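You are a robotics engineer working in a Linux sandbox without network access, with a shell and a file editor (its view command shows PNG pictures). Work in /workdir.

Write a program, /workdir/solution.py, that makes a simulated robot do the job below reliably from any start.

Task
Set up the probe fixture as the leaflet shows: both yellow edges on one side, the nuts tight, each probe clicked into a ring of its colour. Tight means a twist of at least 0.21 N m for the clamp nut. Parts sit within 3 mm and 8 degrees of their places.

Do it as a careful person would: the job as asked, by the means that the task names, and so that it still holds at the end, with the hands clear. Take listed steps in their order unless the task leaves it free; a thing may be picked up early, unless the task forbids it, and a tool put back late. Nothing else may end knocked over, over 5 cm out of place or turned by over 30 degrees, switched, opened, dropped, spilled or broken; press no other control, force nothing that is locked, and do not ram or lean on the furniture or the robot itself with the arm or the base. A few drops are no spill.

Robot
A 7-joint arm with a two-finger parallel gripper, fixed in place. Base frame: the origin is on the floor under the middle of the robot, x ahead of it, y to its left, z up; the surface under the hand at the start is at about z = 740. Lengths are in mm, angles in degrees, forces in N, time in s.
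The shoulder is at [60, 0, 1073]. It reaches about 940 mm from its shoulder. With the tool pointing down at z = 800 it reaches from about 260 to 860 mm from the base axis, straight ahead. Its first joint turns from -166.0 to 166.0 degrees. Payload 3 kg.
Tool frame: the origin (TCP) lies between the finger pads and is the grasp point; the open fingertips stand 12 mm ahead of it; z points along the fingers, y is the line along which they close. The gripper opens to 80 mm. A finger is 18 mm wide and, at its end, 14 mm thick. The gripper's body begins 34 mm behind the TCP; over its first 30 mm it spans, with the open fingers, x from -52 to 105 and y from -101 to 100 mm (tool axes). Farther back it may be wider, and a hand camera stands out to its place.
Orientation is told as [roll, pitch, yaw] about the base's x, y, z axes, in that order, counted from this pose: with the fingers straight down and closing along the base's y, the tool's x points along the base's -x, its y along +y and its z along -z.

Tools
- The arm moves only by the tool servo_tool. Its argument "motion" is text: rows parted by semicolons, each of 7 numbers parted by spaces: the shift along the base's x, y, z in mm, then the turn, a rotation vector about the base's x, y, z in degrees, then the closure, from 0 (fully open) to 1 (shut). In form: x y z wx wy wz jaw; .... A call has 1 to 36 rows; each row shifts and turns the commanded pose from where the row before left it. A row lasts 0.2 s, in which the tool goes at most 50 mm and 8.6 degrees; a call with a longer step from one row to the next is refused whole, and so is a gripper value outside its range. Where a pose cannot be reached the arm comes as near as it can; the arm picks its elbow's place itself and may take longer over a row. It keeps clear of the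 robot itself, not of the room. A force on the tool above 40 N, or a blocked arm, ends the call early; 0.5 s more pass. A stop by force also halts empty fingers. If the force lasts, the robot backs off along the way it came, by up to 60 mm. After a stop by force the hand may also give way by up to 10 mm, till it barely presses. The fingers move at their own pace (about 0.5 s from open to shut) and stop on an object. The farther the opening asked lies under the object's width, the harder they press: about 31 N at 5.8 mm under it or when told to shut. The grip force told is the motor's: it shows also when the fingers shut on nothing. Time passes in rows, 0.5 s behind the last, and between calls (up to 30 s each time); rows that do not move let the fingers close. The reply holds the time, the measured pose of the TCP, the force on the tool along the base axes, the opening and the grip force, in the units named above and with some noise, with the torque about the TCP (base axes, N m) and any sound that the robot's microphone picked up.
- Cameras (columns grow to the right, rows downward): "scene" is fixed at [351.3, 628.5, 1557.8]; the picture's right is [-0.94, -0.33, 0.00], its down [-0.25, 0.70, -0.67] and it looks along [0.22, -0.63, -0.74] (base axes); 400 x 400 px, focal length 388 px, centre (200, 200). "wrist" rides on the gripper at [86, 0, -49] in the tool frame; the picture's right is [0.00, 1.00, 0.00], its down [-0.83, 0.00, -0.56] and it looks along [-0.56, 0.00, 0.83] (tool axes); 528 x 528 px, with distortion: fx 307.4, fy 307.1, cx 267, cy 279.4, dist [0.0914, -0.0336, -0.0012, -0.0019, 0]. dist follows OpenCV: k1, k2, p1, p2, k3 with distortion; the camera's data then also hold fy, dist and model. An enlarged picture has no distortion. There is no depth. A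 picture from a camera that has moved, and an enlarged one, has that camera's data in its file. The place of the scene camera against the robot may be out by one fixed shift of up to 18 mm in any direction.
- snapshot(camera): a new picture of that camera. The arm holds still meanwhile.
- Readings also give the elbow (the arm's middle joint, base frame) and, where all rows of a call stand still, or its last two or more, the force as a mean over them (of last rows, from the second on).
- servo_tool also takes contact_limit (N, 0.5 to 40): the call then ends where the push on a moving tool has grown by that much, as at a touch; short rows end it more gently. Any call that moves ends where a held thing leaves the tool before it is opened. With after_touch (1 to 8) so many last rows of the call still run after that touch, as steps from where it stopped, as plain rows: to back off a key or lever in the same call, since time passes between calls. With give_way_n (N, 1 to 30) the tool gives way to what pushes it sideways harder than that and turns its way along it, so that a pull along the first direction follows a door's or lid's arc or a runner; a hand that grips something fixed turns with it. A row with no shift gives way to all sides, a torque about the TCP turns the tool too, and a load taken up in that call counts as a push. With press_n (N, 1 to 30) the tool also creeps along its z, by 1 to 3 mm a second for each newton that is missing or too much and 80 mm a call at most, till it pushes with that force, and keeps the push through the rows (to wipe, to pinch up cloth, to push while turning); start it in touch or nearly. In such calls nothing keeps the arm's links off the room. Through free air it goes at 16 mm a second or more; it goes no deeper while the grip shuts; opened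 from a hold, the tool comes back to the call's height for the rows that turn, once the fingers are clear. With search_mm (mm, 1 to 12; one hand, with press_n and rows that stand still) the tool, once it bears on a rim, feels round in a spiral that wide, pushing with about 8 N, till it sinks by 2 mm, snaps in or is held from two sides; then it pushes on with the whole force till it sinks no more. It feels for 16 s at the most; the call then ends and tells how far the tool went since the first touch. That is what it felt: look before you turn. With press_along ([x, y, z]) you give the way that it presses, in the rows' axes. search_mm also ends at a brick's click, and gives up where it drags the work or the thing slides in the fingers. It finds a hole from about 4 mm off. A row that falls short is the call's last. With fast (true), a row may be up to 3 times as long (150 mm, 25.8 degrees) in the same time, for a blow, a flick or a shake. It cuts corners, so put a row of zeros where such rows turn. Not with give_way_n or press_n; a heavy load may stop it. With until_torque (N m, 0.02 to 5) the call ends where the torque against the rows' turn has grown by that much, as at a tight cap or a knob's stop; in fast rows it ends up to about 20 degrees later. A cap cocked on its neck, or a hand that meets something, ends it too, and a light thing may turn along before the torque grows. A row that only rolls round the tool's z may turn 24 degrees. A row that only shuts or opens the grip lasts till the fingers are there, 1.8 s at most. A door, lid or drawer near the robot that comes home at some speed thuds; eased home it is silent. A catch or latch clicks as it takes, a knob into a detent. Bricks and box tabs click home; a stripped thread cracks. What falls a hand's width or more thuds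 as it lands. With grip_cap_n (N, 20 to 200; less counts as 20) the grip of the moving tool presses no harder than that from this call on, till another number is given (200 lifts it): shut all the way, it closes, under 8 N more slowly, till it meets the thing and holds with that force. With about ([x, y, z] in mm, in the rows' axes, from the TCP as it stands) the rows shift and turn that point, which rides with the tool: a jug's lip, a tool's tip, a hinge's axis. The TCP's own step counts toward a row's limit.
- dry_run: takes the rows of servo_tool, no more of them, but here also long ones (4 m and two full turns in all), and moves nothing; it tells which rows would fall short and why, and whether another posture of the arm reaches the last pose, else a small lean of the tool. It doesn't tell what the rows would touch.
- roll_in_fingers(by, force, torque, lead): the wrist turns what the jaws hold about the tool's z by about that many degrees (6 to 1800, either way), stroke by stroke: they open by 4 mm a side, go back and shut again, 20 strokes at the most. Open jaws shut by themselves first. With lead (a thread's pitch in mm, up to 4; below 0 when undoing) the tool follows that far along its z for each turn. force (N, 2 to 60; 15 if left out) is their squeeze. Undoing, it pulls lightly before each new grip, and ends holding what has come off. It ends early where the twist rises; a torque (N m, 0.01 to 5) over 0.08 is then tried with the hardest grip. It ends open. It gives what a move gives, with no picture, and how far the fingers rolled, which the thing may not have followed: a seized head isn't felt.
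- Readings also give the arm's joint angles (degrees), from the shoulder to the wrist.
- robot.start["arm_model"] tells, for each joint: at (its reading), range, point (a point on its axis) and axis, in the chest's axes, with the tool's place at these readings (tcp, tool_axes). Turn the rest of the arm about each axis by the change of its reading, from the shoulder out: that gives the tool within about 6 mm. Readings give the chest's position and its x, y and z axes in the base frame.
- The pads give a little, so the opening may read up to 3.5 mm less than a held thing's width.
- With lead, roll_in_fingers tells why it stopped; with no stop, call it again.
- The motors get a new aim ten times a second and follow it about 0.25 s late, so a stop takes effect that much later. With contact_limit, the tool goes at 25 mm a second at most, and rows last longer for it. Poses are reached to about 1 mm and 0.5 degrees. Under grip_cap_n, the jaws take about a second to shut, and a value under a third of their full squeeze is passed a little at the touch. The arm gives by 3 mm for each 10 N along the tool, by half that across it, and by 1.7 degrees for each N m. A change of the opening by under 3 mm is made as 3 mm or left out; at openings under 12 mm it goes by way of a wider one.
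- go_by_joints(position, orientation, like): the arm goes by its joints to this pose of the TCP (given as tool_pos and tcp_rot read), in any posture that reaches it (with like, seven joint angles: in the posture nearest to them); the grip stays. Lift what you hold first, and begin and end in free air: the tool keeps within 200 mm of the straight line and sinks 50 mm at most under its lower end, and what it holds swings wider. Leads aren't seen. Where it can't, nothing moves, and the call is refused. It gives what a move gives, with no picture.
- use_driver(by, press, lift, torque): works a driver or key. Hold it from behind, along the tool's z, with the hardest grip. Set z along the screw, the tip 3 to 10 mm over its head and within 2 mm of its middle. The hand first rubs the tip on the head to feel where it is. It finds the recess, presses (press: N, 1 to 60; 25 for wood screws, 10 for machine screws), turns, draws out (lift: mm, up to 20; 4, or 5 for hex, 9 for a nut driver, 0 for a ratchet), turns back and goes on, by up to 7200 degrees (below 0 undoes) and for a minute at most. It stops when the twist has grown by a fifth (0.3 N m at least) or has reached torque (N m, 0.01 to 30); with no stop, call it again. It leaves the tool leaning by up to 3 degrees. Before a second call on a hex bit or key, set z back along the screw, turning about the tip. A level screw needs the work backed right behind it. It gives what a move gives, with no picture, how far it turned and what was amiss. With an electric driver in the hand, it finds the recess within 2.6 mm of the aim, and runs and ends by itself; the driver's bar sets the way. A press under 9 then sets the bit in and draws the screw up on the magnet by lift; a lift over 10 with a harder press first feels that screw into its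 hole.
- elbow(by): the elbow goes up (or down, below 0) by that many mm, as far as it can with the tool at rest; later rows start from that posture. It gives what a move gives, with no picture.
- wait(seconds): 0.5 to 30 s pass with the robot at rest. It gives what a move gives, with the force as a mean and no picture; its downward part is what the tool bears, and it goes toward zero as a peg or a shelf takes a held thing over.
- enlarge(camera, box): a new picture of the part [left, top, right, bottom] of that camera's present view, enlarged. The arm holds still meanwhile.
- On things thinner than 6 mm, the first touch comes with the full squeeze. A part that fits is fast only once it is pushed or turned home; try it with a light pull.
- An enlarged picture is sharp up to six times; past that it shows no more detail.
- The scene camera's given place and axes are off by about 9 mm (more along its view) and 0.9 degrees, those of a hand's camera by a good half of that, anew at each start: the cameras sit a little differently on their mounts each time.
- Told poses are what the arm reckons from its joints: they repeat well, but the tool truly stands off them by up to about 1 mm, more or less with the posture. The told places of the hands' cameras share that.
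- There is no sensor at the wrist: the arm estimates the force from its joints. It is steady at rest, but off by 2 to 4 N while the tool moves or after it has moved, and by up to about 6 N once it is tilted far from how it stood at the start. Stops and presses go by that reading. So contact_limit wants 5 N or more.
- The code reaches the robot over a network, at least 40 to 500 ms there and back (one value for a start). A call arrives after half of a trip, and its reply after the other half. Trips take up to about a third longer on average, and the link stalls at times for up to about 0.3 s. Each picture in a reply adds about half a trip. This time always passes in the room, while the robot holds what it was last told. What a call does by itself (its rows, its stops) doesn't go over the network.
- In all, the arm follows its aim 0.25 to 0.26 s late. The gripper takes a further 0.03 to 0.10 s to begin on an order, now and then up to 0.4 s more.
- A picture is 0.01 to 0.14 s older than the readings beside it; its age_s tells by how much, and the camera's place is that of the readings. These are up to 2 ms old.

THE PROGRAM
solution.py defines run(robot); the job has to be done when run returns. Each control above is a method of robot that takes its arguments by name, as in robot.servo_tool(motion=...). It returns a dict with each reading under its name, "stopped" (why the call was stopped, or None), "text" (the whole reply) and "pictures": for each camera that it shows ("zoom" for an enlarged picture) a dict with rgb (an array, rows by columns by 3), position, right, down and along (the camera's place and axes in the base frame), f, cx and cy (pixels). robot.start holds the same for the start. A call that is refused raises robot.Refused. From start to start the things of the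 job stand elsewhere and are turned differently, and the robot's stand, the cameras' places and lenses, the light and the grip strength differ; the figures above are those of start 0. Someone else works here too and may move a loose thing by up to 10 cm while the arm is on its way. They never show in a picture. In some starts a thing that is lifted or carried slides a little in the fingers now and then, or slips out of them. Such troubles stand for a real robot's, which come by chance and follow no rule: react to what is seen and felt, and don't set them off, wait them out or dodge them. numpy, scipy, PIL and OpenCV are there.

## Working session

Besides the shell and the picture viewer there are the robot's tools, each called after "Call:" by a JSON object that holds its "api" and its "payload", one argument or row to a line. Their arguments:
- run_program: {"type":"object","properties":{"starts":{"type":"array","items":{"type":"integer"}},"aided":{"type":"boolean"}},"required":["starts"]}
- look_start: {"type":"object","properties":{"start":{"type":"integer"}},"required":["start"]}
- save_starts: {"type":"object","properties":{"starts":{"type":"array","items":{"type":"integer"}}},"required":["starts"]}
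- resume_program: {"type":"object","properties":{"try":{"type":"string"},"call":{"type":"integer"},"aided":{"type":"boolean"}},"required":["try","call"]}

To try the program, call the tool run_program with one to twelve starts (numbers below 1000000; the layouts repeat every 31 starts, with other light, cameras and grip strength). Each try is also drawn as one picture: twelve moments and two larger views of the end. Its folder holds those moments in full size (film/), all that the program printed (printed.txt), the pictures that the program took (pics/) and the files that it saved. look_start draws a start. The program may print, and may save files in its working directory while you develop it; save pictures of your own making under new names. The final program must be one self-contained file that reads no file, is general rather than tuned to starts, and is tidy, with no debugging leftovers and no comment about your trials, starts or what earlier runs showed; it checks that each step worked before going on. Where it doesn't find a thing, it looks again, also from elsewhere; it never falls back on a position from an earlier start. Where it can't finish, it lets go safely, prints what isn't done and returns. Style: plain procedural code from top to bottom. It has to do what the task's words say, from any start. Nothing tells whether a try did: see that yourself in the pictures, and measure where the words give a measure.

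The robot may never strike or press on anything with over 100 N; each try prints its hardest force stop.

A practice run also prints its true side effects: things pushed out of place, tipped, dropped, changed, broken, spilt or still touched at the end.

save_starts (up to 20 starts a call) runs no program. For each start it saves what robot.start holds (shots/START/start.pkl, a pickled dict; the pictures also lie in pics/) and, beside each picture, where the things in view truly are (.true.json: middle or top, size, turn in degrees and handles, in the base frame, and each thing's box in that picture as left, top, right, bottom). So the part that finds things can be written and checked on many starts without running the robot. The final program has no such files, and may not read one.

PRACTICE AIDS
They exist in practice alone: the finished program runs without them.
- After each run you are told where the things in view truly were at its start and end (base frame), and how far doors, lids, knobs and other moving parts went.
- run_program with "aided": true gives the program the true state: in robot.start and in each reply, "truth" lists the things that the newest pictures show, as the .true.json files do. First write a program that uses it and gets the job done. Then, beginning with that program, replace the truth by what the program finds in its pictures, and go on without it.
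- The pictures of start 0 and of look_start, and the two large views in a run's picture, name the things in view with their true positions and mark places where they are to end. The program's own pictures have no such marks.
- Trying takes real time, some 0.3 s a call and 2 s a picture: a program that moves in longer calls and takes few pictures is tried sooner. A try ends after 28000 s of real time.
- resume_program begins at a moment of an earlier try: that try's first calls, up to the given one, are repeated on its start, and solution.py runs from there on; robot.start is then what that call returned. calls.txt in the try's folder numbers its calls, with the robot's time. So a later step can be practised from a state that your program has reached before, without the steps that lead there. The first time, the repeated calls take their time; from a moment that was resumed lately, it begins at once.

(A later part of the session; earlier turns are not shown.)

```bash
cd /workdir && cat src/30_arm.py src/40_camera.py
```

```text
# ---------------------------------------------------------------- the arm

UPPER_ARM, FOREARM, FOREARM_BEND, WRIST_OFFSET, HAND_LENGTH = 326.6, 392.8, 12.1, 88.0, 207.0
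WRIST_RADIUS, WRIST_BULGE, FULL_OPENING = 58.0, 75.0, 80.0
HAND_BODY = [block(None, (-24, 24), (-102, 102), (-55, -34)),
             block(None, (-33, 33), (-102, 102), (-160, -55)),
             block(None, (-53, -30), (-18, 18), (-87, -45)),
             block(None, (30, 78), (-8, 8), (-103, -70)),
             block(None, (76, 104), (-15, 15), (-89, -52)),
             block(None, (104, 116), (-15, 15), (-82, -60)),
             rod(None, 50, (-255, -105))]

S = SimpleNamespace()


class Trouble(Exception):
    """A step did not go as it should."""


def keep(reply):
    if "tool_pos" in reply:
        S.reading = reply
    return reply


def told_hand():
    axes = Rotation.from_euler("xyz", S.reading["tcp_rot"], degrees=True).as_matrix() @ DOWN
    return frame(S.reading["tool_pos"], axes)


def hand():
    """The tool's pose in the frame in which the hand camera measures."""
    return nudged(told_hand(), S.reading_offset)


def outward(place):
    return bearing(place - S.shoulder)


def distance_out(place):
    return np.hypot(*(place - S.shoulder)[:2])


def attitude(yaw, lean=(0, 0, 0)):
    return turn(lean) @ turn(Z * yaw) @ DOWN


def yaw_and_lean(T, twist):
    """Splits a pose's axes; the yaw is counted so that the last joint stands near twist."""
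    lean = unit(np.cross(-Z, T[:3, 2])) * angle(-Z, T[:3, 2])
    yaw = bearing((turn(-lean) @ T[:3, :3] @ DOWN)[:, 0])
    return yaw + 360 * round((outward(T[:3, 3]) + twist - yaw) / 360), lean


def posture(T):
    """The easiest way for the arm to hold a pose: its strain (inf if there is none) and the last joint's twist."""
    x, y, z = T[:3, :3].T
    twist = np.tile(np.arange(-106.0, 197.0, 3.0), 2)
    branch = np.repeat([-1, 1], len(twist) // 2)
    crank = np.outer(np.cos(np.radians(twist)), x) + np.outer(np.sin(np.radians(twist)), y)
    wrist = T[:3, 3] - HAND_LENGTH * z + WRIST_OFFSET * crank
    span = np.linalg.norm(wrist - S.shoulder, axis=1)
    line = unit(wrist - S.shoulder)
    below = unit(line * line[:, 2:] - Z)
    aside = np.cross(line, below)
    hinge = np.cross(z, crank)
    bend = np.arccos(np.clip((span ** 2 + FOREARM ** 2 - UPPER_ARM ** 2) / (2 * span * FOREARM), -1, 1))
    bend += np.radians(FOREARM_BEND)
    a, b, c = (np.sum(v * hinge, 1) for v in (below, aside, line))
    ratio = -c / np.tan(bend) / (np.hypot(a, b) + 1e-9)
    swing = np.arctan2(b, a) + branch * np.arccos(np.clip(ratio, -1, 1))
    swing = (swing + np.pi) % (2 * np.pi) - np.pi
    across = below * np.cos(swing)[:, None] + aside * np.sin(swing)[:, None]
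    forearm = line * np.cos(bend)[:, None] + across * np.sin(bend)[:, None]
    flex = np.degrees(np.arctan2(-np.sum(forearm * crank, 1), forearm @ z))
    roll = np.degrees(np.arccos(np.clip(np.sum(np.cross(line, across) * hinge, 1), -1, 1)))
    strain = (np.abs(swing) + np.maximum(span - 690, 0) / 20 + np.maximum(5 - flex, 0) / 25
              + np.maximum(roll - 90, 0) / 60 + np.maximum(np.abs(twist - 45) - 130, 0) / 40
              + np.maximum(330 - np.linalg.norm((wrist - S.shoulder)[:, :2], axis=1), 0) / 150)
    able = ((np.abs(ratio) <= 1) & (span < 714) & (span > 240) & (flex > -22) & (flex < 160)
            & (roll < 140) & (np.abs(swing) < 1.1))
    strain = np.where(able, strain, np.inf)
    best = strain.argmin()
    return strain[best], twist[best]


def skirting(start, goal, count):
    """Places on the straight line between two poses, but not too near the robot."""
    places = np.linspace(start[:3, 3], goal[:3, 3], count + 1)
    radial = (places - S.shoulder) * [1, 1, 0]
    out = np.linalg.norm(radial, axis=1, keepdims=True)
    return places + unit(radial) * np.maximum(min(out[0, 0], out[-1, 0], 400) - out, 0)


def way(poses, step=40.0, swing=8.0):
    """Poses, a row apart, that lead from the hand's pose through the given ones, with a rest at each."""
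    at = hand()
    yaw, lean = yaw_and_lean(at, -S.reading["joint angles"][6])
    path = [at]
    for goal in poses:
        if np.allclose(goal, at):
            continue
        path += path[-1:] if len(path) > 1 else []
        strain, twist = posture(goal)
        if not np.isfinite(strain) or np.linalg.norm(turn_between(at, goal)) < 20:
            twist = yaw - outward(at[:3, 3])
        goal_yaw, goal_lean = yaw_and_lean(goal, twist)
        turning = abs(goal_yaw - yaw) + np.linalg.norm(goal_lean - lean)
        length = 50 * np.linalg.norm(np.diff(skirting(at, goal, 50), axis=0), axis=1).max()
        count = int(max(length / step, turning / swing)) + 1
        for place, k in zip(skirting(at, goal, count)[1:], np.arange(1, count + 1) / count):
            path.append(frame(place, attitude(yaw + k * (goal_yaw - yaw), lean + k * (goal_lean - lean))))
        at, yaw, lean = goal, goal_yaw, goal_lean
    return path if len(path) > 1 else path * 2


def rows(path):
    closure = 1 - S.opening / FULL_OPENING
    steps = [[*(b[:3, 3] - a[:3, 3]), *turn_between(a, b), closure] for a, b in zip(path, path[1:])]
    return ";".join(" ".join(f"{value:.4f}" for value in step) for step in steps)


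def follow(path, **options):
    for first in range(0, len(path) - 1, 36):
        reply = keep(S.robot.servo_tool(motion=rows(path[first:first + 37]), **options))
        if reply["stopped"]:
            break
    return reply


def move(*poses, step=40.0, swing=8.0, **options):
    return follow(way(poses, step, swing), **options)


def stay(count=1, **options):
    return follow([np.eye(4)] * (count + 1), **options)


def set_fingers(opening):
    S.opening = float(np.clip(opening, 0, FULL_OPENING))
    stay()
    return S.reading["gripper_width"]


def finger_solids(opening, play=0.0):
    return [block(None, (-half, half), (s * opening / 2, s * (opening / 2 + play + thick)), zs)
            for s in SIDES for half, thick, zs in ((9, 15, (-7, 12)), (10, 21, (-15, -7)), (11, 28, (-34, -15)))]

# ---------------------------------------------------------------- the hand camera

MOUNT = frame((86.0, 0.0, -48.6), np.column_stack([Y, turn(Y * -34.22) @ -X, turn(Y * -34.22) @ Z]))


def make_view(picture):
    axes = Rotation.from_matrix(np.column_stack([picture[k] for k in ("right", "down", "along")]))
    image = cv2.GaussianBlur(picture["rgb"].astype(np.float32), (0, 0), 0.9)
    return SimpleNamespace(image=image, told=frame(picture["position"], axes.as_matrix()),
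                           f=picture["f"], centre=np.array([picture["cx"], picture["cy"]]) - 0.5,
                           opening=S.reading["gripper_width"], told_hand=told_hand())


def camera(view):
    return view.told @ S.mount_error


def hand_in(view):
    return view.told @ inverse(MOUNT)


def project(view, points):
    q = carry(inverse(camera(view)), points)
    return q[..., :2] / np.maximum(q[..., 2:], 1.0) * view.f + view.centre


def in_picture(view, pixels, border=2.0):
    return ((pixels > border) & (pixels < len(view.image) - 1 - border)).all(-1)


def sample(image, pixels):
    return cv2.remap(image, np.asarray(pixels, np.float32), None, cv2.INTER_LINEAR,
                     borderMode=cv2.BORDER_REPLICATE)


def take(points=None):
    """An enlarged picture that holds the given points, or the whole field of the camera."""
    lens, size = S.lens, len(S.lens["rgb"])
    corner, side = np.zeros(2), size
    if points is not None:
        q = carry(inverse(hand() @ MOUNT @ S.mount_error), points)
        pixels = np.clip(q[:, :2] / np.maximum(q[:, 2:], 1.0) * lens["f"] + [lens["cx"], lens["cy"]], 0, size)
        side = np.clip(np.ptp(pixels, axis=0).max(), size / 6, size)
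        corner = np.clip((pixels.min(0) + pixels.max(0) - side) / 2, 0, size - side)
    left, top, side = int(corner[0]), int(corner[1]), int(side)
    view = make_view(S.robot.enlarge(camera="wrist", box=[left, top, left + side, top + side])["pictures"]["zoom"])
    seen, told = hand_in(view), told_hand()
    S.reading_offset = np.concatenate([seen[:3, 3] - told[:3, 3], turn_between(told, seen)])
    return view


def around(place, radius):
    return place + radius * np.vstack([np.eye(3), -np.eye(3), unit([[s, t, 0] for s in SIDES for t in SIDES])])


def viewpoint(place, distance, heading, slant, off_fingers):
    """The hand's pose for looking at a place along a heading, slant degrees off the plumb line."""
    axes = turn(Z * heading) @ turn(Y * (off_fingers - slant)) @ DOWN
    ray = turn(Y * -off_fingers) @ Z
    return frame(place - axes @ (MOUNT[:3, 3] + distance * ray), axes)


# ---------------------------------------------------------------- fitting models to pictures

def covered(models, eye, points):
    """Which points are hidden from an eye by some models, each with its pose."""
    lost = np.zeros(len(points), bool)
    for solids, pose in models:
        back = inverse(pose)
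        lost |= hidden(solids, carry(back, eye), carry(back, points), -0.3 if solids[0].colour else 0.7)
    return lost


def unobstructed(view, points, others):
    """Which points the camera sees past the fingers and the other things."""
    return ~covered([(finger_solids(view.opening), hand_in(view))] + others, camera(view)[:3, 3], points)


def contrast(change, colour):
    """A change of colour, in which a change of hue counts for more than mere shading."""
    colour = colour + 8
    shading = colour * (np.sum(change * colour, -1) / np.sum(colour * colour, -1))[..., None]
    return shading + 3 * (change - shading)


def edge_maps(image):
    """Twelve maps of how strongly edges of each direction show in a picture."""
    down, right = (contrast(cv2.Sobel(image, cv2.CV_32F, k, 1 - k) / 4, image) for k in (0, 1))
    cos2, sin2 = np.sum(down ** 2 - right ** 2, -1), np.sum(2 * down * right, -1)
    power = np.hypot(cos2, sin2) + 1e-6
    strength = power / (power + 16.0 ** 2)
    agree = [np.maximum((cos2 * np.cos(a) + sin2 * np.sin(a)) / power, 0) for a in np.arange(12) * np.pi / 6]
    return [(strength * a ** 2).astype(np.float32) for a in agree]


def edge_bin(along):
    """Which of the twelve maps holds edges that run this way (rows, columns)."""
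    return np.round(np.arctan2(along[:, 0], -along[:, 1]) * 12 / np.pi).astype(int) % 12


def best_shift(view, pixels, along, roam):
    """The shift of an outline, up to roam pixels, that lays it best on the picture's edges."""
    shrink = min(1.0, 8 / roam)
    small = cv2.resize(view.image, None, fx=shrink, fy=shrink, interpolation=cv2.INTER_AREA)
    cells = np.round((pixels[:, ::-1] + 0.5) * shrink - 0.5).astype(int).clip(0, len(small) - 1)
    maps = np.pad(np.array(edge_maps(small)), ((0, 0), (8, 8), (8, 8)))
    score = sum(maps[k, i:i + 17, j:j + 17] for k, (i, j) in zip(edge_bin(along[:, ::-1]), cells))
    away = np.hypot(*np.mgrid[-8:9, -8:9]) / (roam * shrink)
    score = cv2.GaussianBlur(score, (0, 0), 0.7) * (1 - 0.15 * away ** 2) * (away < 1.2)
    return (np.array(np.unravel_index(score.argmax(), score.shape))[::-1] - 8) / shrink


def match_edges(view, solids, pose, reach, others, roam):
    """Seeks the picture's edge within reach (mm) of each edge point of a model.

    The whole outline is first shifted by up to roam (mm). Gives the points, the normals of the planes
    through the lens and the edges found, and how clear each edge is, from 0 to 1.
    """
    eye = camera(view)[:3, 3]
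    size = max(2 * s.half.max() for s in solids)
    points, ways = visible_edges(solids, carry(inverse(pose), eye), np.clip(size / 35, 1.0, 4.0))
    world = carry(pose, points)
    scale = view.f / np.linalg.norm(carry(pose, solids[0].middle) - eye)
    span = np.clip(reach * scale, 2.0, 45.0)
    pixels = project(view, world)
    seen = in_picture(view, pixels, 4) & (solids is MODELS["pads"] or unobstructed(view, world, others))
    if seen.sum() < 8:
        return np.zeros((0, 3)), np.zeros((0, 3)), np.zeros(0)
    points, pixels = points[seen], pixels[seen]
    along = unit(project(view, carry(pose, points + 0.1 * ways[seen])) - pixels)
    if roam:
        pixels = pixels + best_shift(view, pixels, along, roam * scale)
    across = along[:, ::-1] * [1, -1]
    offsets = np.arange(-span - 2, span + 2.1, 0.5)
    line = pixels[:, None] + across[:, None] * offsets[:, None]
    profile = np.mean([sample(view.image, line + k * along[:, None]) for k in (-2, 0, 2)], 0)
    slope = np.linalg.norm(contrast(profile[:, 4:] - profile[:, :-4], profile[:, 2:-2]), axis=2)
    offsets = offsets[2:-2]
    peak = (slope[:, 1:-1] >= slope[:, 2:]) & (slope[:, 1:-1] > slope[:, :-2])
    merit = peak * np.minimum(slope[:, 1:-1], 120) ** 0.75 * np.exp(-(offsets[1:-1] / span) ** 2)
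    best, row = merit.argmax(1) + 1, np.arange(len(points))
    before, top, after = (slope[row, best + k] for k in (-1, 0, 1))
    offset = offsets[best] + 0.25 * np.clip((before - after) / np.minimum(before - 2 * top + after, -1e-6), -1, 1)
    found = (pixels + across * offset[:, None] - view.centre) / view.f
    normals = unit(np.column_stack([across, -np.sum(across * found, 1)]))
    return points, normals, np.clip((top - 5) / 14, 0, 1) * (merit.max(1) > 0)


def fit(kind, pose, views, slack, reaches, others=(), roam=0.0, mount_slack=(0,) * 6):
    """Moves a model till its edges lie on those in the pictures.

    slack tells how far the pose may be out: three shifts and three turns, in the world's axes
    or as a 6 x n matrix of ways to move. Gives the pose and the share of the edges that were met.
    """
    solids = MODELS[kind]
    middle = frame(solids[0].middle)
    pose = pose @ middle
    ways = np.diag(slack) if np.ndim(slack) == 1 else np.asarray(slack)
    count = ways.shape[1]
    mount_ways = np.diag(mount_slack)
    moved = np.zeros(count + 6)
    for reach in reaches:
        matches = [match_edges(view, solids, pose @ inverse(middle), reach, list(others), roam) for view in views]
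        clear = np.concatenate([m[2] for m in matches])
        if len(clear) < 8:
            return pose @ inverse(middle), 0.0
        for bound in np.array([1, 0.3, 0, 0, 0]) * roam + 0.15 + reach / 4:
            misses, slopes = [], []
            for view, (points, normals, _) in zip(views, matches):
                world, lens = carry(pose, points - middle[:3, 3]), camera(view)
                normals = normals @ lens[:3, :3].T
                misses.append(np.sum((world - lens[:3, 3]) * normals, 1))
                of_thing = np.hstack([normals, np.radians(np.cross(world - pose[:3, 3], normals))])
                of_lens = -np.hstack([normals @ lens[:3, :3],
                                      np.radians(np.cross(world - lens[:3, 3], normals)) @ lens[:3, :3]])
                slopes.append(np.hstack([of_thing @ ways, of_lens @ mount_ways]))
            miss, slope = np.concatenate(misses), np.vstack(slopes)
            weight = clear / (1 + (miss / bound) ** 2)
            step = -np.linalg.solve(slope.T @ (slope * weight[:, None]) + np.eye(count + 6),
                                    slope.T @ (miss * weight) + moved)
            moved += step
            pose = nudged(pose, ways @ step[:count])
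            S.mount_error = S.mount_error @ nudged(np.eye(4), mount_ways @ step[count:])
        roam = 0.0
    grain = max(np.linalg.norm(pose[:3, 3] - view.told[:3, 3]) / view.f for view in views)
    met = np.minimum(2 * clear, 1) * np.exp(-(miss / (0.5 + 0.6 * grain)) ** 4)
    return pose @ inverse(middle), float(met.mean())
```

```bash
cd /workdir && cat src/50_detect.py src/55_room.py
```

```text
# ---------------------------------------------------------------- spotting things in a picture
# Colours are told against the table's own: (warmth, greenness, log brightness) and their spreads.

COLOURS = {
    "yellow": ((1.3, 0.3, -0.25), (0.5, 0.25, 0.6)),
    "steel": ((-0.1, 0.0, -0.3), (0.15, 0.1, 0.7)),
    "board": ((-0.84, -0.1, -0.75), (0.25, 0.07, 0.6)),
    "white": ((0.0, -0.005, 0.17), (0.14, 0.08, 0.4)),
    "tan": ((0.32, 0.06, -0.1), (0.14, 0.07, 0.5)),
    "brass": ((0.65, 0.11, -0.35), (0.33, 0.09, 0.7)),
    "hole": ((0.0, 0.0, -1.8), (1.2, 0.35, 1.2)),
    "grey": ((-0.1, -0.02, -0.27), (0.22, 0.08, 0.5)),
    "black": ((-0.06, -0.03, -1.28), (0.25, 0.12, 0.55)),
    "brown": ((0.62, -0.12, -0.88), (0.28, 0.11, 0.6)),
    "blue": ((-1.08, -0.21, -0.6), (0.26, 0.08, 0.55)),
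    "red": ((1.22, -0.58, -0.7), (0.45, 0.25, 0.6)),
}
PROBE_COLOURS = ("grey", "black", "brown", "blue", "red")


def tones(rgb):
    rgb = (rgb + 4) / (S.table_colour + 4)
    red, green, blue = np.moveaxis(rgb, -1, 0)
    light = rgb.mean(-1)
    return np.stack([(red - blue) / light, (green - (red + blue) / 2) / light, np.log(light)], -1).astype(np.float32)


def likeness(tone, colour):
    middle, width = np.float32(COLOURS[colour])
    return 1 / (1 + np.sum(((tone - middle) / width) ** 2, -1) ** 2)


def plain_colour(image):
    """The colour of the table: of the brighter half of a picture, but for the blue boards."""
    pixels = image.reshape(-1, 3)[::7].astype(float)
    grey = pixels[pixels[:, 2] <= max(1.7, np.percentile(pixels[:, 2] / (pixels[:, 0] + 1), 5)) * (pixels[:, 0] + 1)]
    return np.median(grey[grey.sum(1) >= np.median(grey.sum(1))], axis=0)


def on_level(eye, points, height):
    """Where the rays from an eye through points meet a level plane."""
    return eye + (points - eye) * (height - eye[2]) / (points[..., 2:] - eye[2])


def chart(view, middle, half, grain):
    """A picture laid out on the level plane through middle, with maps of its edges by direction."""
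    ticks = np.arange(-half, half + grain / 4, grain / 2)
    grid = middle + np.stack(np.broadcast_arrays(ticks[:, None], ticks[None], 0.0), -1)
    pixels = project(view, grid)
    image = cv2.GaussianBlur(sample(view.image, pixels), (0, 0), 0.6)
    inside = in_picture(view, pixels[::2, ::2])
    cues = {k: cv2.dilate(edges[::2, ::2] * inside, np.ones((3, 3), np.uint8))
            for k, edges in enumerate(edge_maps(image))}
    tone = tones(image[::2, ::2])
    for colour in COLOURS:
        cues[colour] = (likeness(tone, colour) * inside).astype(np.float32)
    return SimpleNamespace(cues=cues, corner=grid[0, 0], grain=grain, middle=middle, eye=camera(view)[:3, 3])


def surface(solids, eye, points):
    """What the rays from an eye through points meet first: the places and their colours."""
    depth = np.array([entry(solid, eye, points) for solid in solids])
    hit = np.isfinite(depth.min(0))
    colours = np.array([solid.colour for solid in solids])[depth.argmin(0)]
    return eye + (points - eye)[hit] * depth.min(0)[hit, None], colours[hit]


def thinned(items, count):
    return items[np.linspace(0, len(items) - 1, min(count, len(items))).astype(int)]


def signature(kind, up, level, band):
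    """The edges and colours that a thing shows from above, within a band about a level."""
    solids = MODELS[kind]
    eye = solids[0].middle + up * 1e5
    points, ways = visible_edges(solids, eye, 1.0)
    near = thinned(np.flatnonzero(np.abs(points @ up - level) <= band), 60)
    sides = axis_frame(np.zeros(3), up)[:3, :2]
    flat = points @ sides
    probes = np.random.default_rng(0).uniform(flat.min(0), flat.max(0), (4000, 2)) @ sides.T
    places, colours = surface(solids, eye, probes)
    inner = np.min(np.linalg.norm((places @ sides)[:, None] - flat, axis=2), 1) > 1.0
    inner &= np.abs(places @ up - level) <= band
    patches = {c: places[inner & (colours == c)][:14] for c in COLOURS if np.any(inner & (colours == c))}
    return points[near], ways[near], patches


def sweep(sheet, sign, poses, centre):
    """For each place on a chart, how well a signature matches in the best of the given poses."""
    points, ways, patches = sign
    size = len(sheet.cues[0])
    pad = int(1.6 * np.linalg.norm(points - centre, axis=1).max() / sheet.grain) + 2
    cues = {key: np.pad(sheet.cues[key], pad) for key in [*range(12), *patches]}
    best, which = np.zeros((size, size), np.float32), np.zeros((size, size), int)

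    def total(keys, cells):
        summed = np.zeros((size, size), np.float32)
        for key, (i, j) in zip(keys, np.clip(np.round(cells).astype(int) + pad, 0, 2 * pad)):
            summed += cues[key][i:i + size, j:j + size]
        return summed / len(cells)

    for index, pose in enumerate(poses):
        placed = shifted(pose, on_level(sheet.eye, sheet.middle, carry(pose, centre)[2]) - carry(pose, centre))

        def cells(p):
            return (on_level(sheet.eye, carry(placed, p), sheet.middle[2]) - sheet.middle)[:, :2] / sheet.grain

        along = cells(points + ways) - cells(points)
        score = total(edge_bin(along), cells(points))
        for colour, places in patches.items():
            score *= (0.1 + 0.9 * total([colour] * len(places), cells(places))) ** (1 / len(patches))
        which[score > best] = index
        best = np.maximum(best, score)
    return best, which


def spot(sheet, kind, up, level, band, poses, count, least):
    """The most likely poses of a thing on a chart: the given poses, moved to where they match."""
    key = (kind, tuple(np.round(up, 2)))
    if key not in S.signatures:
        S.signatures[key] = signature(kind, up, level, band)
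    centre = S.signatures[key][0].mean(0)
    best, which = sweep(sheet, S.signatures[key], poses, centre)
    peaks = np.argwhere((best >= cv2.dilate(best, np.ones((7, 7), np.uint8))) & (best > least))
    found = []
    for i, j in sorted(peaks, key=lambda cell: -best[tuple(cell)])[:count]:
        pose = poses[which[i, j]]
        here = carry(pose, centre)
        there = on_level(sheet.eye, sheet.corner + sheet.grain * np.array([i, j, 0]), here[2])
        found.append((float(best[i, j]), shifted(pose, there - here)))
    return found


def body_colour(tone):
    """The colour of a probe's body, told by its darker part, where there is no sheen."""
    dull = np.median(tone[tone[:, 2] <= np.median(tone[:, 2])], axis=0)
    return min(PROBE_COLOURS, key=lambda colour: np.linalg.norm((dull - COLOURS[colour][0]) * [2, 4, 1]))


def colour_match(kind, pose, views, others=()):
    """How well a thing's faces show their colours, and the colour of a probe's body."""
    solids = MODELS[kind]
    spots = np.random.default_rng(0).uniform(-0.6, 0.6, (40, 3))
    spots = np.vstack([solid.middle + spots * solid.half for solid in solids])
    tone, colours = np.zeros((0, 3)), np.zeros(0, str)
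    for view in views:
        places, names = surface(solids, carry(inverse(pose), camera(view)[:3, 3]), spots)
        pixels = project(view, carry(pose, places))
        seen = in_picture(view, pixels) & unobstructed(view, carry(pose, places), list(others))
        tone = np.vstack([tone, tones(sample(view.image, pixels[None])[0])[seen]])
        colours = np.append(colours, names[seen])
    shares = [likeness(tone[colours == c], c).mean() for c in COLOURS if np.sum(colours == c) > 4]
    body = None
    if np.sum(colours == "body") > 4:
        body = body_colour(tone[colours == "body"])
        shares.append(likeness(tone[colours == "body"], body).mean())
    return (float(np.exp(np.mean(np.log(np.add(shares, 0.02))))) if shares else 0.0), body


def turned_about(pose, step, span=360):
    return [frame(axes=turn(Z * yaw)) @ pose for yaw in np.arange(0, span, step)]


def likely_headings():
    """Headings to look along for the fixture, first those where the scene camera sees the blue boards."""
    picture = S.robot.start["pictures"]["scene"]
    S.table_colour = plain_colour(picture["rgb"])
    rows_at, columns_at = np.nonzero(likeness(tones(picture["rgb"].astype(float)), "board") > 0.5)
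    rays = (np.outer(columns_at - picture["cx"], picture["right"])
            + np.outer(rows_at - picture["cy"], picture["down"]) + picture["f"] * picture["along"])
    places = on_level(picture["position"], picture["position"] + rays, S.table)
    area = np.linalg.norm(places - picture["position"], axis=1) ** 3
    area *= np.abs(np.linalg.norm((places - S.shoulder)[:, :2], axis=1) - 680) < 260
    first = float(np.clip(bearing(area @ (places - S.shoulder)), -90, 90))
    return [h for h in first + np.array([0, 35, -35, 70, -70, 105, -105]) if abs(h) < 125]


# ---------------------------------------------------------------- keeping clear of things

def add_thing(kind, pose, colour=None, loose=True, merit=1.0):
    S.things.append(SimpleNamespace(kind=kind, pose=pose, colour=colour, loose=loose, merit=merit))
    return S.things[-1]


def forget(thing):
    S.things = [other for other in S.things if other is not thing]


def middle_of(thing):
    return carry(thing.pose, MIDDLES[thing.kind])


def models_but(*things):
    return [(MODELS[t.kind], t.pose) for t in S.things if all(t is not thing for thing in things)]


def bodies(solids):
    return [solid for solid in solids if solid.half.min() > 0.3]


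@lru_cache(None)
def skin(kind):
    """Points on the edges of a thing's blocks and all over the sides of its rods."""
    points = []
    for solid in bodies(MODELS[kind]):
        if solid.round:
            radius, _, half = solid.half
            ring = spread(np.pi, min(3.0 / radius, 1.0))
            points.append([solid.middle + (radius * np.cos(a), radius * np.sin(a), z)
                           for a in ring for z in np.linspace(-half, half, int(half / 2) + 2)])
        else:
            points += [solid_edges(solid, None, max(3.0, solid.half.max() / 20))[0], corners([solid])]
    return np.vstack(points)


def corners(solids):
    return np.vstack([solid.middle + solid.half * list(product(SIDES, repeat=3)) for solid in solids])


def floor_under(points):
    """The height of the table, or of a board, the base or the mounted plate where one lies under a point."""
    height = np.full(len(points), S.table)
    for thing in S.things:
        if thing.kind in ("base", "nest board", "probe board", "plate") and not thing.loose:
            slab = MODELS[thing.kind][0]
            over = (np.abs(carry(inverse(thing.pose), points)[:, :2]) < slab.half[:2] + 1.5).all(1)
            over &= points[:, 2] > thing.pose[2, 3] - 20
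            height[over] = np.maximum(height[over], thing.pose[2, 3] + slab.middle[2] + slab.half[2])
    return height


def surroundings(*left_out):
    """What the hand must keep clear of: points on all things, and the broad faces apart."""
    things = [t for t in S.things if t.merit > 0.55 and all(t is not thing for thing in left_out)]
    slabs = [(solid, inverse(t.pose)) for t in things if t.kind in ("leaflet", "unit", "plate")
             for solid in bodies(MODELS[t.kind])]
    return np.vstack([np.zeros((1, 3))] + [carry(t.pose, skin(t.kind)) for t in things]), slabs


def gap(solids, pose, scene, enough):
    """The least distance between some solids and the surroundings, counted up to enough."""
    points, slabs = scene
    ends = corners(solids)
    local = carry(inverse(pose), points)
    local = local[((local > ends.min(0) - enough) & (local < ends.max(0) + enough)).all(1)]
    gaps = [distance_to(solid, local).min() for solid in solids if len(local)]
    gaps += [distance_to(slab, carry(back @ pose, ends)).min() for slab, back in slabs]
    return min(gaps + [enough])


def headroom(points):
    return np.min(points[:, 2] - floor_under(points))


def wrist_gap(pose, twist, scene):
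    """How far the arm's wrist, with the bulge at its side, stays from things when it stands near a twist."""
    balls = np.vstack([carry(pose @ flat_frame(0, 0, -HAND_LENGTH, twist + off),
                             [(WRIST_OFFSET, 0, 0), (WRIST_OFFSET, WRIST_BULGE, 0)]) for off in (-25, 0, 25)])
    points, slabs = scene
    gaps = [distance_to(slab, carry(back, balls)).min() for slab, back in slabs]
    return min(*gaps, cdist(points, balls).min(), balls[:, 2].min() - S.table) - WRIST_RADIUS


def lowest(pose):
    """The height of the lowest point of the hand and of what it holds."""
    points = corners(HAND_BODY + finger_solids(FULL_OPENING))
    if S.held:
        points = np.vstack([points, carry(S.grip, skin(S.held.kind))])
    return carry(pose, points)[:, 2].min()


def room(pose, scene, enough):
    """How far the wrist, the hand and what it holds are from the surroundings."""
    free = min(gap(HAND_BODY + finger_solids(S.reading["gripper_width"]), pose, scene, enough),
               wrist_gap(pose, posture(pose)[1], scene))
    return min(free, gap(bodies(MODELS[S.held.kind]), pose @ S.grip, scene, enough)) if S.held else free


def raised(pose, height):
    return shifted(pose, Z * max(height - pose[2, 3], 0))


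def is_at(goal, shift=3.0, swing=2.5):
    return (np.linalg.norm(hand()[:3, 3] - goal[:3, 3]) < shift
            and np.linalg.norm(turn_between(hand(), goal)) < swing)


def crossing(goal):
    """The poses that lead straight up, across at the lowest safe height, and straight down to a pose."""
    scene, start = surroundings(S.held), hand()
    for height in S.table + np.arange(80, 420, 20):
        above, beyond = raised(start, height), raised(goal, height)
        across = [pose for pose in way([above, beyond]) if np.abs(pose - start)[:2].max() > 0.01]
        if all(lowest(pose) > S.table + 85 and room(pose, scene, 20) >= 20 for pose in across):
            return above, beyond, goal
    raise Trouble("there is no free way for the hand")


def travel(goal):
    poses = crossing(goal)
    contorted = abs(S.reading["joint angles"][2]) > 85 and not S.held
    if contorted or "short" in S.robot.dry_run(motion=rows(thinned(np.array(way(poses)), 37)))["text"]:
        swing_round(goal)
        poses = crossing(goal)
    if not move(*poses)["stopped"] and not is_at(goal):
        move(goal, step=15)
    if not is_at(goal):
        raise Trouble("the arm did not get to its pose")


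def swing_round(goal):
    """Changes the arm's posture, high above the table, for a plain one that reaches a pose."""
    def aloft(pose):
        inward = unit((S.shoulder - pose[:3, 3]) * [1, 1, 0]) * (distance_out(pose[:3, 3]) - 480)
        return frame(raised(shifted(pose, inward), S.table + 300)[:3, 3], attitude(yaw_and_lean(pose, 0)[0]))

    move(raised(hand(), S.table + 220), aloft(hand()))
    told = nudged(aloft(goal), -S.reading_offset)
    keep(S.robot.go_by_joints(
        position=told[:3, 3].tolist(), like=[outward(goal[:3, 3]), 5, 0, 115, 0, 60, -float(posture(goal)[1])],
        orientation=Rotation.from_matrix(told[:3, :3] @ DOWN).as_euler("xyz", degrees=True).tolist()))


def standoff(pose, opening):
    """The shift by which the hand best leaves a pose: straight up, or back along the fingers."""
    scene, solids = surroundings(), HAND_BODY + finger_solids(opening)
    return max(Z * 40, pose[:3, 2] * -45, key=lambda by: min(
        gap(solids, shifted(pose, share * by + Z * up), scene, 1.5)
        for share, up in ((0.2, 0), (0.4, 0), (0.7, 0), (1, 0), (1, 20), (1, 40))))
```

```bash
cd /workdir && cat src/60_look.py
```

```text
# ---------------------------------------------------------------- finding the things

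# kind, which of its directions is up, level and depth of the edges seen from above, step and span of yaw, grain
RESTS = [("plate", Z, 10, 1, 3, 360, 3.0), ("unit", Z, 57, 2, 6, 180, 2.0), ("jaw", Z, 20, 1, 8, 360, 2.0),
         ("nut", Z, 17, 1, 360, 360, 1.3), ("nut", X, 0, 14, 15, 360, 1.3),
         ("nut", unit((0.8, 0, 0.6)), 10, 14, 20, 360, 1.3), ("probe", X, 0, 6, 10, 360, 1.3),
         ("tube", Z, 70, 1, 360, 360, 1.3), ("tube", X, 0, 9, 8, 180, 2.0)]
RARE_RESTS = [("jaw", X, 17, 8, 8, 180, 2.0), ("jaw", -X, 10, 1, 8, 180, 2.0), ("jaw", Y, 37, 1, 10, 360, 1.3),
              ("unit", -Z, 0, 1, 6, 180, 2.0), ("unit", X, 43, 1, 6, 360, 2.0), ("unit", Y, 27, 1, 6, 360, 2.0),
              ("unit", -Y, 27, 1, 6, 360, 2.0), ("nut", -Z, -3, 4, 360, 360, 1.3), ("probe", -Z, -10, 10, 360, 360, 1.3)]
NEEDED = {("jaw", None): 2, ("unit", None): 1, ("tube", None): 2, ("plate", None): 1, ("nut", None): 2,
          **Counter(("probe", colour) for colour, _, _ in RINGS)}
SURE, URGENT = 0.6, 2.0
TILES = [(315, 40), (-315, 40), (120, -130), (-120, -130), (430, -140), (-430, -140), (0, 90),
         (480, 190), (-480, 190), (200, 170), (-200, 170), (0, -260)]


def resting(kind, up, height):
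    """The pose of a thing that lies at a height with one of its directions up."""
    return frame(Z * (height - np.min(skin(kind) @ up)), axis_frame(np.zeros(3), up)[:3, :3].T)


def look(place, radius, distance, slant, heading=None, unlike=(), subject=None):
    """Takes a picture of a place, as nearly from the wanted direction as the arm can."""
    scene, blockers, choices = surroundings(S.held), models_but(subject, S.held), []
    wide = radius > 0.4 * distance
    for aside, steep, off_fingers in product(range(-90, 210, 30), range(8, 57, 8), (22,) if wide else (12, 24)):
        pose = viewpoint(place, distance, outward(place) + aside, steep, off_fingers)
        eye = carry(pose, MOUNT[:3, 3])
        cost = abs(steep - slant) / 12 + np.linalg.norm(turn_between(hand(), pose)) / 150
        if heading is not None:
            cost += angle(turn(Z * heading) @ X, (place - eye) * [1, 1, 0]) / 25
        cost += sum(max(42 - angle(eye - place, view.told[:3, 3] - place), 0) / 5 for view in unlike)
        choices.append((cost + posture(pose)[0], pose, eye))
    best = (np.inf, None)
    for cost, pose, eye in sorted(choices, key=lambda choice: choice[0]):
        if cost >= best[0]:
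            break
        if lowest(pose) > S.table + 85 and room(pose, scene, 25) >= 25:
            if subject:
                cost += 4 * obscured(subject.kind, subject.pose, eye, blockers)
            best = min(best, (cost, pose), key=lambda choice: choice[0])
    if best[1] is None:
        raise Trouble("the camera cannot get a view of the place")
    travel(best[1])
    return take(around(place, radius) * [1, 1, 0] + Z * place[2] if wide else around(place, radius))


def find_pads(view):
    """Learns how far the camera is shifted on the hand, from where it sees the open fingers' pads."""
    found = []
    for depth in np.arange(-24, 25, 2):
        S.mount_error = frame(Z * depth)
        _, score = fit("pads", hand_in(view), [view], [0] * 6, [1.5, 1, 0.7], roam=12, mount_slack=[6, 6, 3, 0, 0, 0])
        found.append((score, S.mount_error))
    S.mount_error = max(found, key=lambda item: item[0])[1]


def find_base():
    for heading in likely_headings():
        place = S.shoulder * [1, 1, 0] + turn(Z * heading) @ X * 590 + Z * (S.table + DECK)
        travel(viewpoint(place, 480, heading, 22, 20))
        view = take()
        find_pads(view)
        S.table_colour = plain_colour(view.image)
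        poses = turned_about(frame(Z * S.table), 4)
        for _, pose in spot(chart(view, place, 360, 3.0), "base", Z, DECK, 1, poses, 3, 0.15):
            pose, score = fit("base", pose, [view], [8, 8, 0.1, 0, 0, 3], [5, 3, 2, 2])
            if score > 0.5 and colour_match("base", pose, [view])[0] > 0.25:
                return add_thing("base", pose, loose=False), view
    raise Trouble("the base is not to be seen")


def fit_base_and_camera(pose, mount_error, overview, views):
    """Fits the base's pose and the camera's seat on the hand together, from a guess of each."""
    S.mount_error, slack, turning = mount_error, [8, 8, 2, 0, 0, 2], [0, 0, 0, 0.5, 0.5, 0.5]
    for roam, reaches in ((12, [3, 2]), (4, [2, 1.5]), (0, [2, 1.2, 1]), (0, [2, 1.2, 1])):
        pose, score = fit("base", pose, views, slack, reaches, roam=roam, mount_slack=turning)
        _, pads = fit("pads", hand_in(overview), [overview], [0] * 6, [1.2, 0.8, 0.7],
                      roam=roam / 3, mount_slack=[4, 4, 4, 0, 0, 0])
    return score * min(pads / 0.7, 1), pose, S.mount_error


def calibrate(base, overview):
    """Learns how the camera sits on the hand, from the base seen from all sides and from the finger pads."""
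    place, heading = carry(base.pose, (0, 0, 35)), outward(base.pose[:3, 3])
    outline = carry(base.pose, [*product((-120, 120), (-70, 70), (0, DECK)), (-100, 0, 120), (100, 0, 120)])
    views, guess = [], S.mount_error
    for aside, slant, distance in ((0, 12, 310), (-80, 32, 300), (0, 50, 270), (80, 32, 300)):
        travel(viewpoint(place, distance, heading + aside, slant, np.clip(slant, 16, 30) - 2))
        views.append(take(outline))
    fits = [fit_base_and_camera(shifted(base.pose, Z * up), guess, overview, views) for up in (0, -4, 4, -8, 8)]
    score, base.pose, S.mount_error = max(fits, key=lambda item: item[0])
    if score < 0.65:
        raise Trouble("the camera could not be calibrated")
    S.table = base.pose[2, 3]
    return views


def find_leaflet(views):
    found = [judged("leaflet", S.base.pose @ frame((x, 213, 5), turn(X * 60)), views,
                    [10, 10, 2, 2, 2, 3], [10, 7, 5, 3, 2]) for x in range(-130, 131, 13)]
    add_thing("leaflet", max(found, key=lambda item: item[0])[1], loose=False)


def find_board(view, place):
    poses = turned_about(frame(Z * S.table, turn(Z * -30) @ S.base.pose[:3, :3]), 3, 61)
    found = [(*fit(kind, pose, [view], [6, 6, 0, 0, 0, 2], [4, 3, 2, 1.5], roam=8), kind)
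             for _, pose in spot(chart(view, place, 230, 4.0), "board", Z, BOARD_TOP, 1, poses, 2, 0.15)
             for kind in ("nest board", "probe board")]
    pose, score, kind = max(found, key=lambda item: item[1], default=(None, 0, None))
    if score > 0.4 and all(thing.kind != kind for thing in S.things):
        add_thing(kind, pose, loose=False)


def judged(kind, pose, views, slack, reaches, others=(), roam=0.0):
    """Fits a thing, and gives its merit by edges and colours, its pose and its colour."""
    pose, score = fit(kind, pose, views, slack, reaches, others, roam)
    match, colour = colour_match(kind, pose, views, others)
    return score * np.sqrt(match), pose, colour


def all_mounted(kind):
    needed = sum(count for (each, _), count in NEEDED.items() if each == kind)
    return sum(thing.kind == kind and not thing.loose for thing in S.things) >= needed


def survey(place, radius=225, wanted=None):
    """Takes stock anew of the loose things on a level round a place, and searches harder for a wanted kind."""
    level, place = place[2], place + Z * 10
    view = look(place, radius, 1.4 * radius + 120, 16)
    eye, S.table_colour = camera(view)[:3, 3], plain_colour(view.image)
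    S.lights.append((place, S.table_colour))
    if sum("board" in thing.kind for thing in S.things) < 2:
        find_board(view, place)

    def in_view(point):
        return (np.abs(point - place)[:2].max() < radius and in_picture(view, project(view, point), 25)
                and unobstructed(view, point[None], [])[0])

    found = []
    for thing in [t for t in S.things if t.loose and in_view(middle_of(t))]:
        merit = judged(thing.kind, thing.pose, [view], [2, 2, 3, 4, 4, 4], [3, 2, 1.2], models_but(thing))[0]
        there = merit > 0.27 or obscured(thing.kind, thing.pose, eye, models_but(thing)) > 0.25
        if not there or thing.merit < SURE:
            forget(thing)
        if there and thing.merit < SURE:
            found.append((thing.merit, thing.pose, thing.colour, thing.kind))
    fixed = [(MODELS[thing.kind], thing.pose) for thing in S.things if not thing.loose]
    sheets = {grain: chart(view, place, radius + 25, grain) for *_, grain in RESTS}
    rests = [rest for rest in RESTS if not all_mounted(rest[0])] + [rest for rest in RARE_RESTS if rest[0] == wanted]
    for kind, up, top, band, step, span, grain in rests:
        poses = turned_about(resting(kind, up, level + 4), step, span)
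        guesses = [grounded(kind, pose, eye) for _, pose in spot(sheets[grain], kind, up, top, band, poses, 40, 0.22)]
        guesses = [pose for pose in guesses if in_view(carry(pose, MIDDLES[kind]))
                   and not explained(kind, pose, 1.0, eye)][:20 if kind in ROUND else 6]
        if kind == "jaw":
            guesses += [turned_round(kind, pose) for pose in guesses]
        if kind == "probe":
            guesses += [board.pose @ frame((x, y, 28 - PIN_LENGTH)) for board in S.things for x, y in SOCKETS
                        if board.kind == "probe board" and in_view(carry(board.pose, (x, y, 38)))]
        found += [(*judged(kind, pose, [view], [3, 3, 3, 6, 6, 6], [2.5, 2, 1.5, 1.2], fixed), kind) for pose in guesses]
        admit([find for find in found if find[0] > 0.72], eye)
    admit([find for find in found if find[0] > (0.33 if find[3] == wanted else 0.42)], eye)


def grounded(kind, pose, eye):
    """A pose slid along the line of sight till the thing rests on what is under it."""
    middle = carry(pose, MIDDLES[kind])
    drop = carry(pose, skin(kind))[:, 2].min() - floor_under(middle[None])[0]
    return shifted(pose, on_level(eye, middle, middle[2] - drop) - middle)


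def turned_round(kind, pose):
    middle = frame(carry(pose, MIDDLES[kind]))
    return middle @ flat_frame(0, 0, 0, 180) @ inverse(middle) @ pose


def obscured(kind, pose, eye, others):
    """The share of a thing's upper half that other things hide from an eye."""
    points = carry(pose, thinned(skin(kind), 60))
    return covered(others, eye, points[points[:, 2] >= np.median(points[:, 2])]).mean()


def admit(finds, eye):
    """Adds finds to the known things, and drops doubtful ones of a kind that is complete."""
    for merit, pose, colour, kind in sorted(finds, key=lambda find: -find[0]):
        dud = any(k == kind and np.linalg.norm(place - carry(pose, MIDDLES[kind])) < 12 for k, place in S.duds)
        if not (dud and merit < 0.75) and not explained(kind, pose, merit, eye):
            add_thing(kind, pose, colour, merit=merit)
    sure = Counter((thing.kind, thing.colour) for thing in S.things if thing.merit > SURE)
    S.things = [t for t in S.things if t.merit > SURE or sure[t.kind, t.colour] < NEEDED.get((t.kind, t.colour), 0)]


def explained(kind, pose, merit, eye):
    """Whether what was taken for a thing is rather a part of one that is known."""
    middle = carry(pose, MIDDLES[kind])
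    beneath = on_level(eye, middle, max(middle[2] - 12, floor_under(middle[None])[0] + 2))
    points = carry(pose, thinned(skin(kind), 100))
    for thing in S.things:
        back = inverse(thing.pose)
        if thing.kind == kind and np.linalg.norm(middle_of(thing) - middle) < 11:
            return True
        if thing.kind in MIDDLES and np.linalg.norm(middle_of(thing) - middle) < 150:
            solids = bodies(MODELS[thing.kind])
            if any(np.mean(distance_to(solid, carry(back, points)) < -2) > 0.1 for solid in solids):
                return True
        for label in [solid for solid in MODELS[thing.kind] if solid.colour == "label"]:
            under = carry(back, on_level(eye, middle, carry(thing.pose, label.middle)[2]))
            if kind in ("tube", "jaw") and merit < 0.72 and distance_to(label, under) < 6:
                return True
    return (obscured(kind, pose, eye, models_but()) > 0.45
            or merit < 0.7 and covered(models_but(), eye, beneath[None])[0])


def stock(kind, colour, least=0.0, but=()):
    things = [t for t in S.things if t.loose and (t.kind, t.colour) == (kind, colour) and t.merit > least
              and all(t is not other for other in but)]
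    return sorted(things, key=lambda thing: -thing.merit)


def take_stock():
    for x, y in TILES[:7]:
        survey(carry(S.base.pose, (x, y, 0)))
        if all(len(stock(*key, SURE)) >= count for key, count in NEEDED.items()):
            break


def other_lies(thing):
    """Poses that a thing might have in place of the one it was first taken to have."""
    middle = middle_of(thing)
    if thing.kind == "nut":
        turns = [turn(Z * yaw) @ turn(Y * tilt) for tilt in (0, 28, 55, 90, 125, 180)
                 for yaw in range(0, 360 if tilt % 180 else 1, 30)]
    else:
        turns = [turn(20 * axis) @ thing.pose[:3, :3] for axis in (X, -X, Y, -Y, Z / 2, -Z / 2, 9 * Z)]
    return [frame(middle - axes @ MIDDLES[thing.kind], axes) for axes in turns]


def label_side(pose, views):
    """The unit's pose, turned half round if its label proves to be on the other side."""
    votes = 0.0
    for view, side in product(views, SIDES):
        places = carry(pose, [(x, side * 27, z) for x in range(-30, 31, 5) for z in (40, 44, 48)])
        facing = side * pose[:3, 1] @ unit(camera(view)[:3, 3] - places[0])
        tone = tones(sample(view.image, project(view, places)[None])[0])
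        votes += max(facing - 0.1, 0) * side * (np.mean(tone[:, 0] > 0.4) - 0.25)
    return pose @ flat_frame(0, 0, 0, 180 * (votes > 0))


def examine(thing):
    """Measures a loose thing and its neighbours closely from two sides; tells if it is there."""
    place = middle_of(thing)
    size = np.linalg.norm(skin(thing.kind) - MIDDLES[thing.kind], axis=1).max()
    radius, heading = size + 35, None
    S.table_colour = min(S.lights, key=lambda light: np.linalg.norm(light[0] - place))[1]
    if thing.kind == "unit":
        across = thing.pose[:3, 1]
        heading = bearing(across * np.sign(across @ (place - S.shoulder)))
    views = [look(place, radius, 130 + 1.7 * radius, 32, heading, subject=thing)]
    views.append(look(place, radius, 130 + 1.7 * radius, 16, unlike=views, subject=thing))
    for each in [thing] + [t for t in S.things if t.loose and t is not thing]:
        if each is thing or all(in_picture(view, project(view, middle_of(each)), 70) for view in views):
            others, slack = models_but(each), [4, 4, 4, 8, 8, 8]
            best = judged(each.kind, each.pose, views, slack, [2.5, 2, 1.5, 1, 0.7], others, roam=8)
            if best[0] < 0.75 and each is thing:
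                tries = [judged(each.kind, pose, views, slack, [2.5, 2, 1.5], others, roam=8)
                         for pose in other_lies(each)]
                tries = [judged(each.kind, pose, views, slack, [2, 1.5, 1, 0.7], others)
                         for _, pose, _ in sorted(tries, key=lambda item: -item[0])[:4]]
                best = max(tries + [best], key=lambda item: item[0])
            if best[0] > 0.5 and headroom(carry(best[1], [MIDDLES[each.kind]])) > 2:
                each.merit, each.pose, each.colour = best
            elif each is thing or each.merit < SURE:
                S.duds.append((each.kind, middle_of(each)))
                forget(each)
                if each is thing:
                    return False
    for board in [t for t in S.things if "board" in t.kind and np.linalg.norm(t.pose[:3, 3] - place) < 190]:
        pose, score = fit(board.kind, board.pose, views, [2, 2, 0, 0, 0, 0.4], [3, 2, 1.2], models_but(board))
        board.pose = pose if score > 0.5 else board.pose
    if thing.kind == "unit":
        thing.pose = label_side(thing.pose, views)
    return True


def search_plan(near):
    """Where to survey for a thing, nearest places first, and how widely."""
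    tiles = sorted(carry(S.base.pose, [(x, y, 0) for x, y in TILES]), key=lambda tile: np.linalg.norm(tile - near))
    tops = [carry(t.pose, (0, 0, PLATE_TOP - PLATE_FOOT)) for t in S.things if t.kind == "plate" and not t.loose]
    return ([(near * [1, 1, 0] + Z * S.table, 160)] + [(top, 130) for top in tops]
            + [(tile, radius) for radius in (225, 160) for tile in tiles])


def locate(kind, colour, near=None, but=()):
    """Finds a loose thing of a kind: where it was last seen, round that place, or anywhere."""
    kit = carry(S.base.pose, (*TILES[kind not in ("nut", "probe")], 0))
    places = search_plan(kit if near is None else near)
    for _ in range(80):
        known = stock(kind, colour, but=[*but, *S.shunned])
        if known:
            thing, place = known[0], middle_of(known[0])
            trusted = thing.merit > SURE
            if examine(thing) and thing.colour == colour:
                return thing
            if trusted:
                survey(*search_plan(place)[0], kind)
        elif places:
            survey(*places.pop(0), kind)
        else:
            break
    S.duds, S.shunned = [], []
    raise Trouble(f"no {colour + ' ' if colour else ''}{kind} is to be seen")
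```

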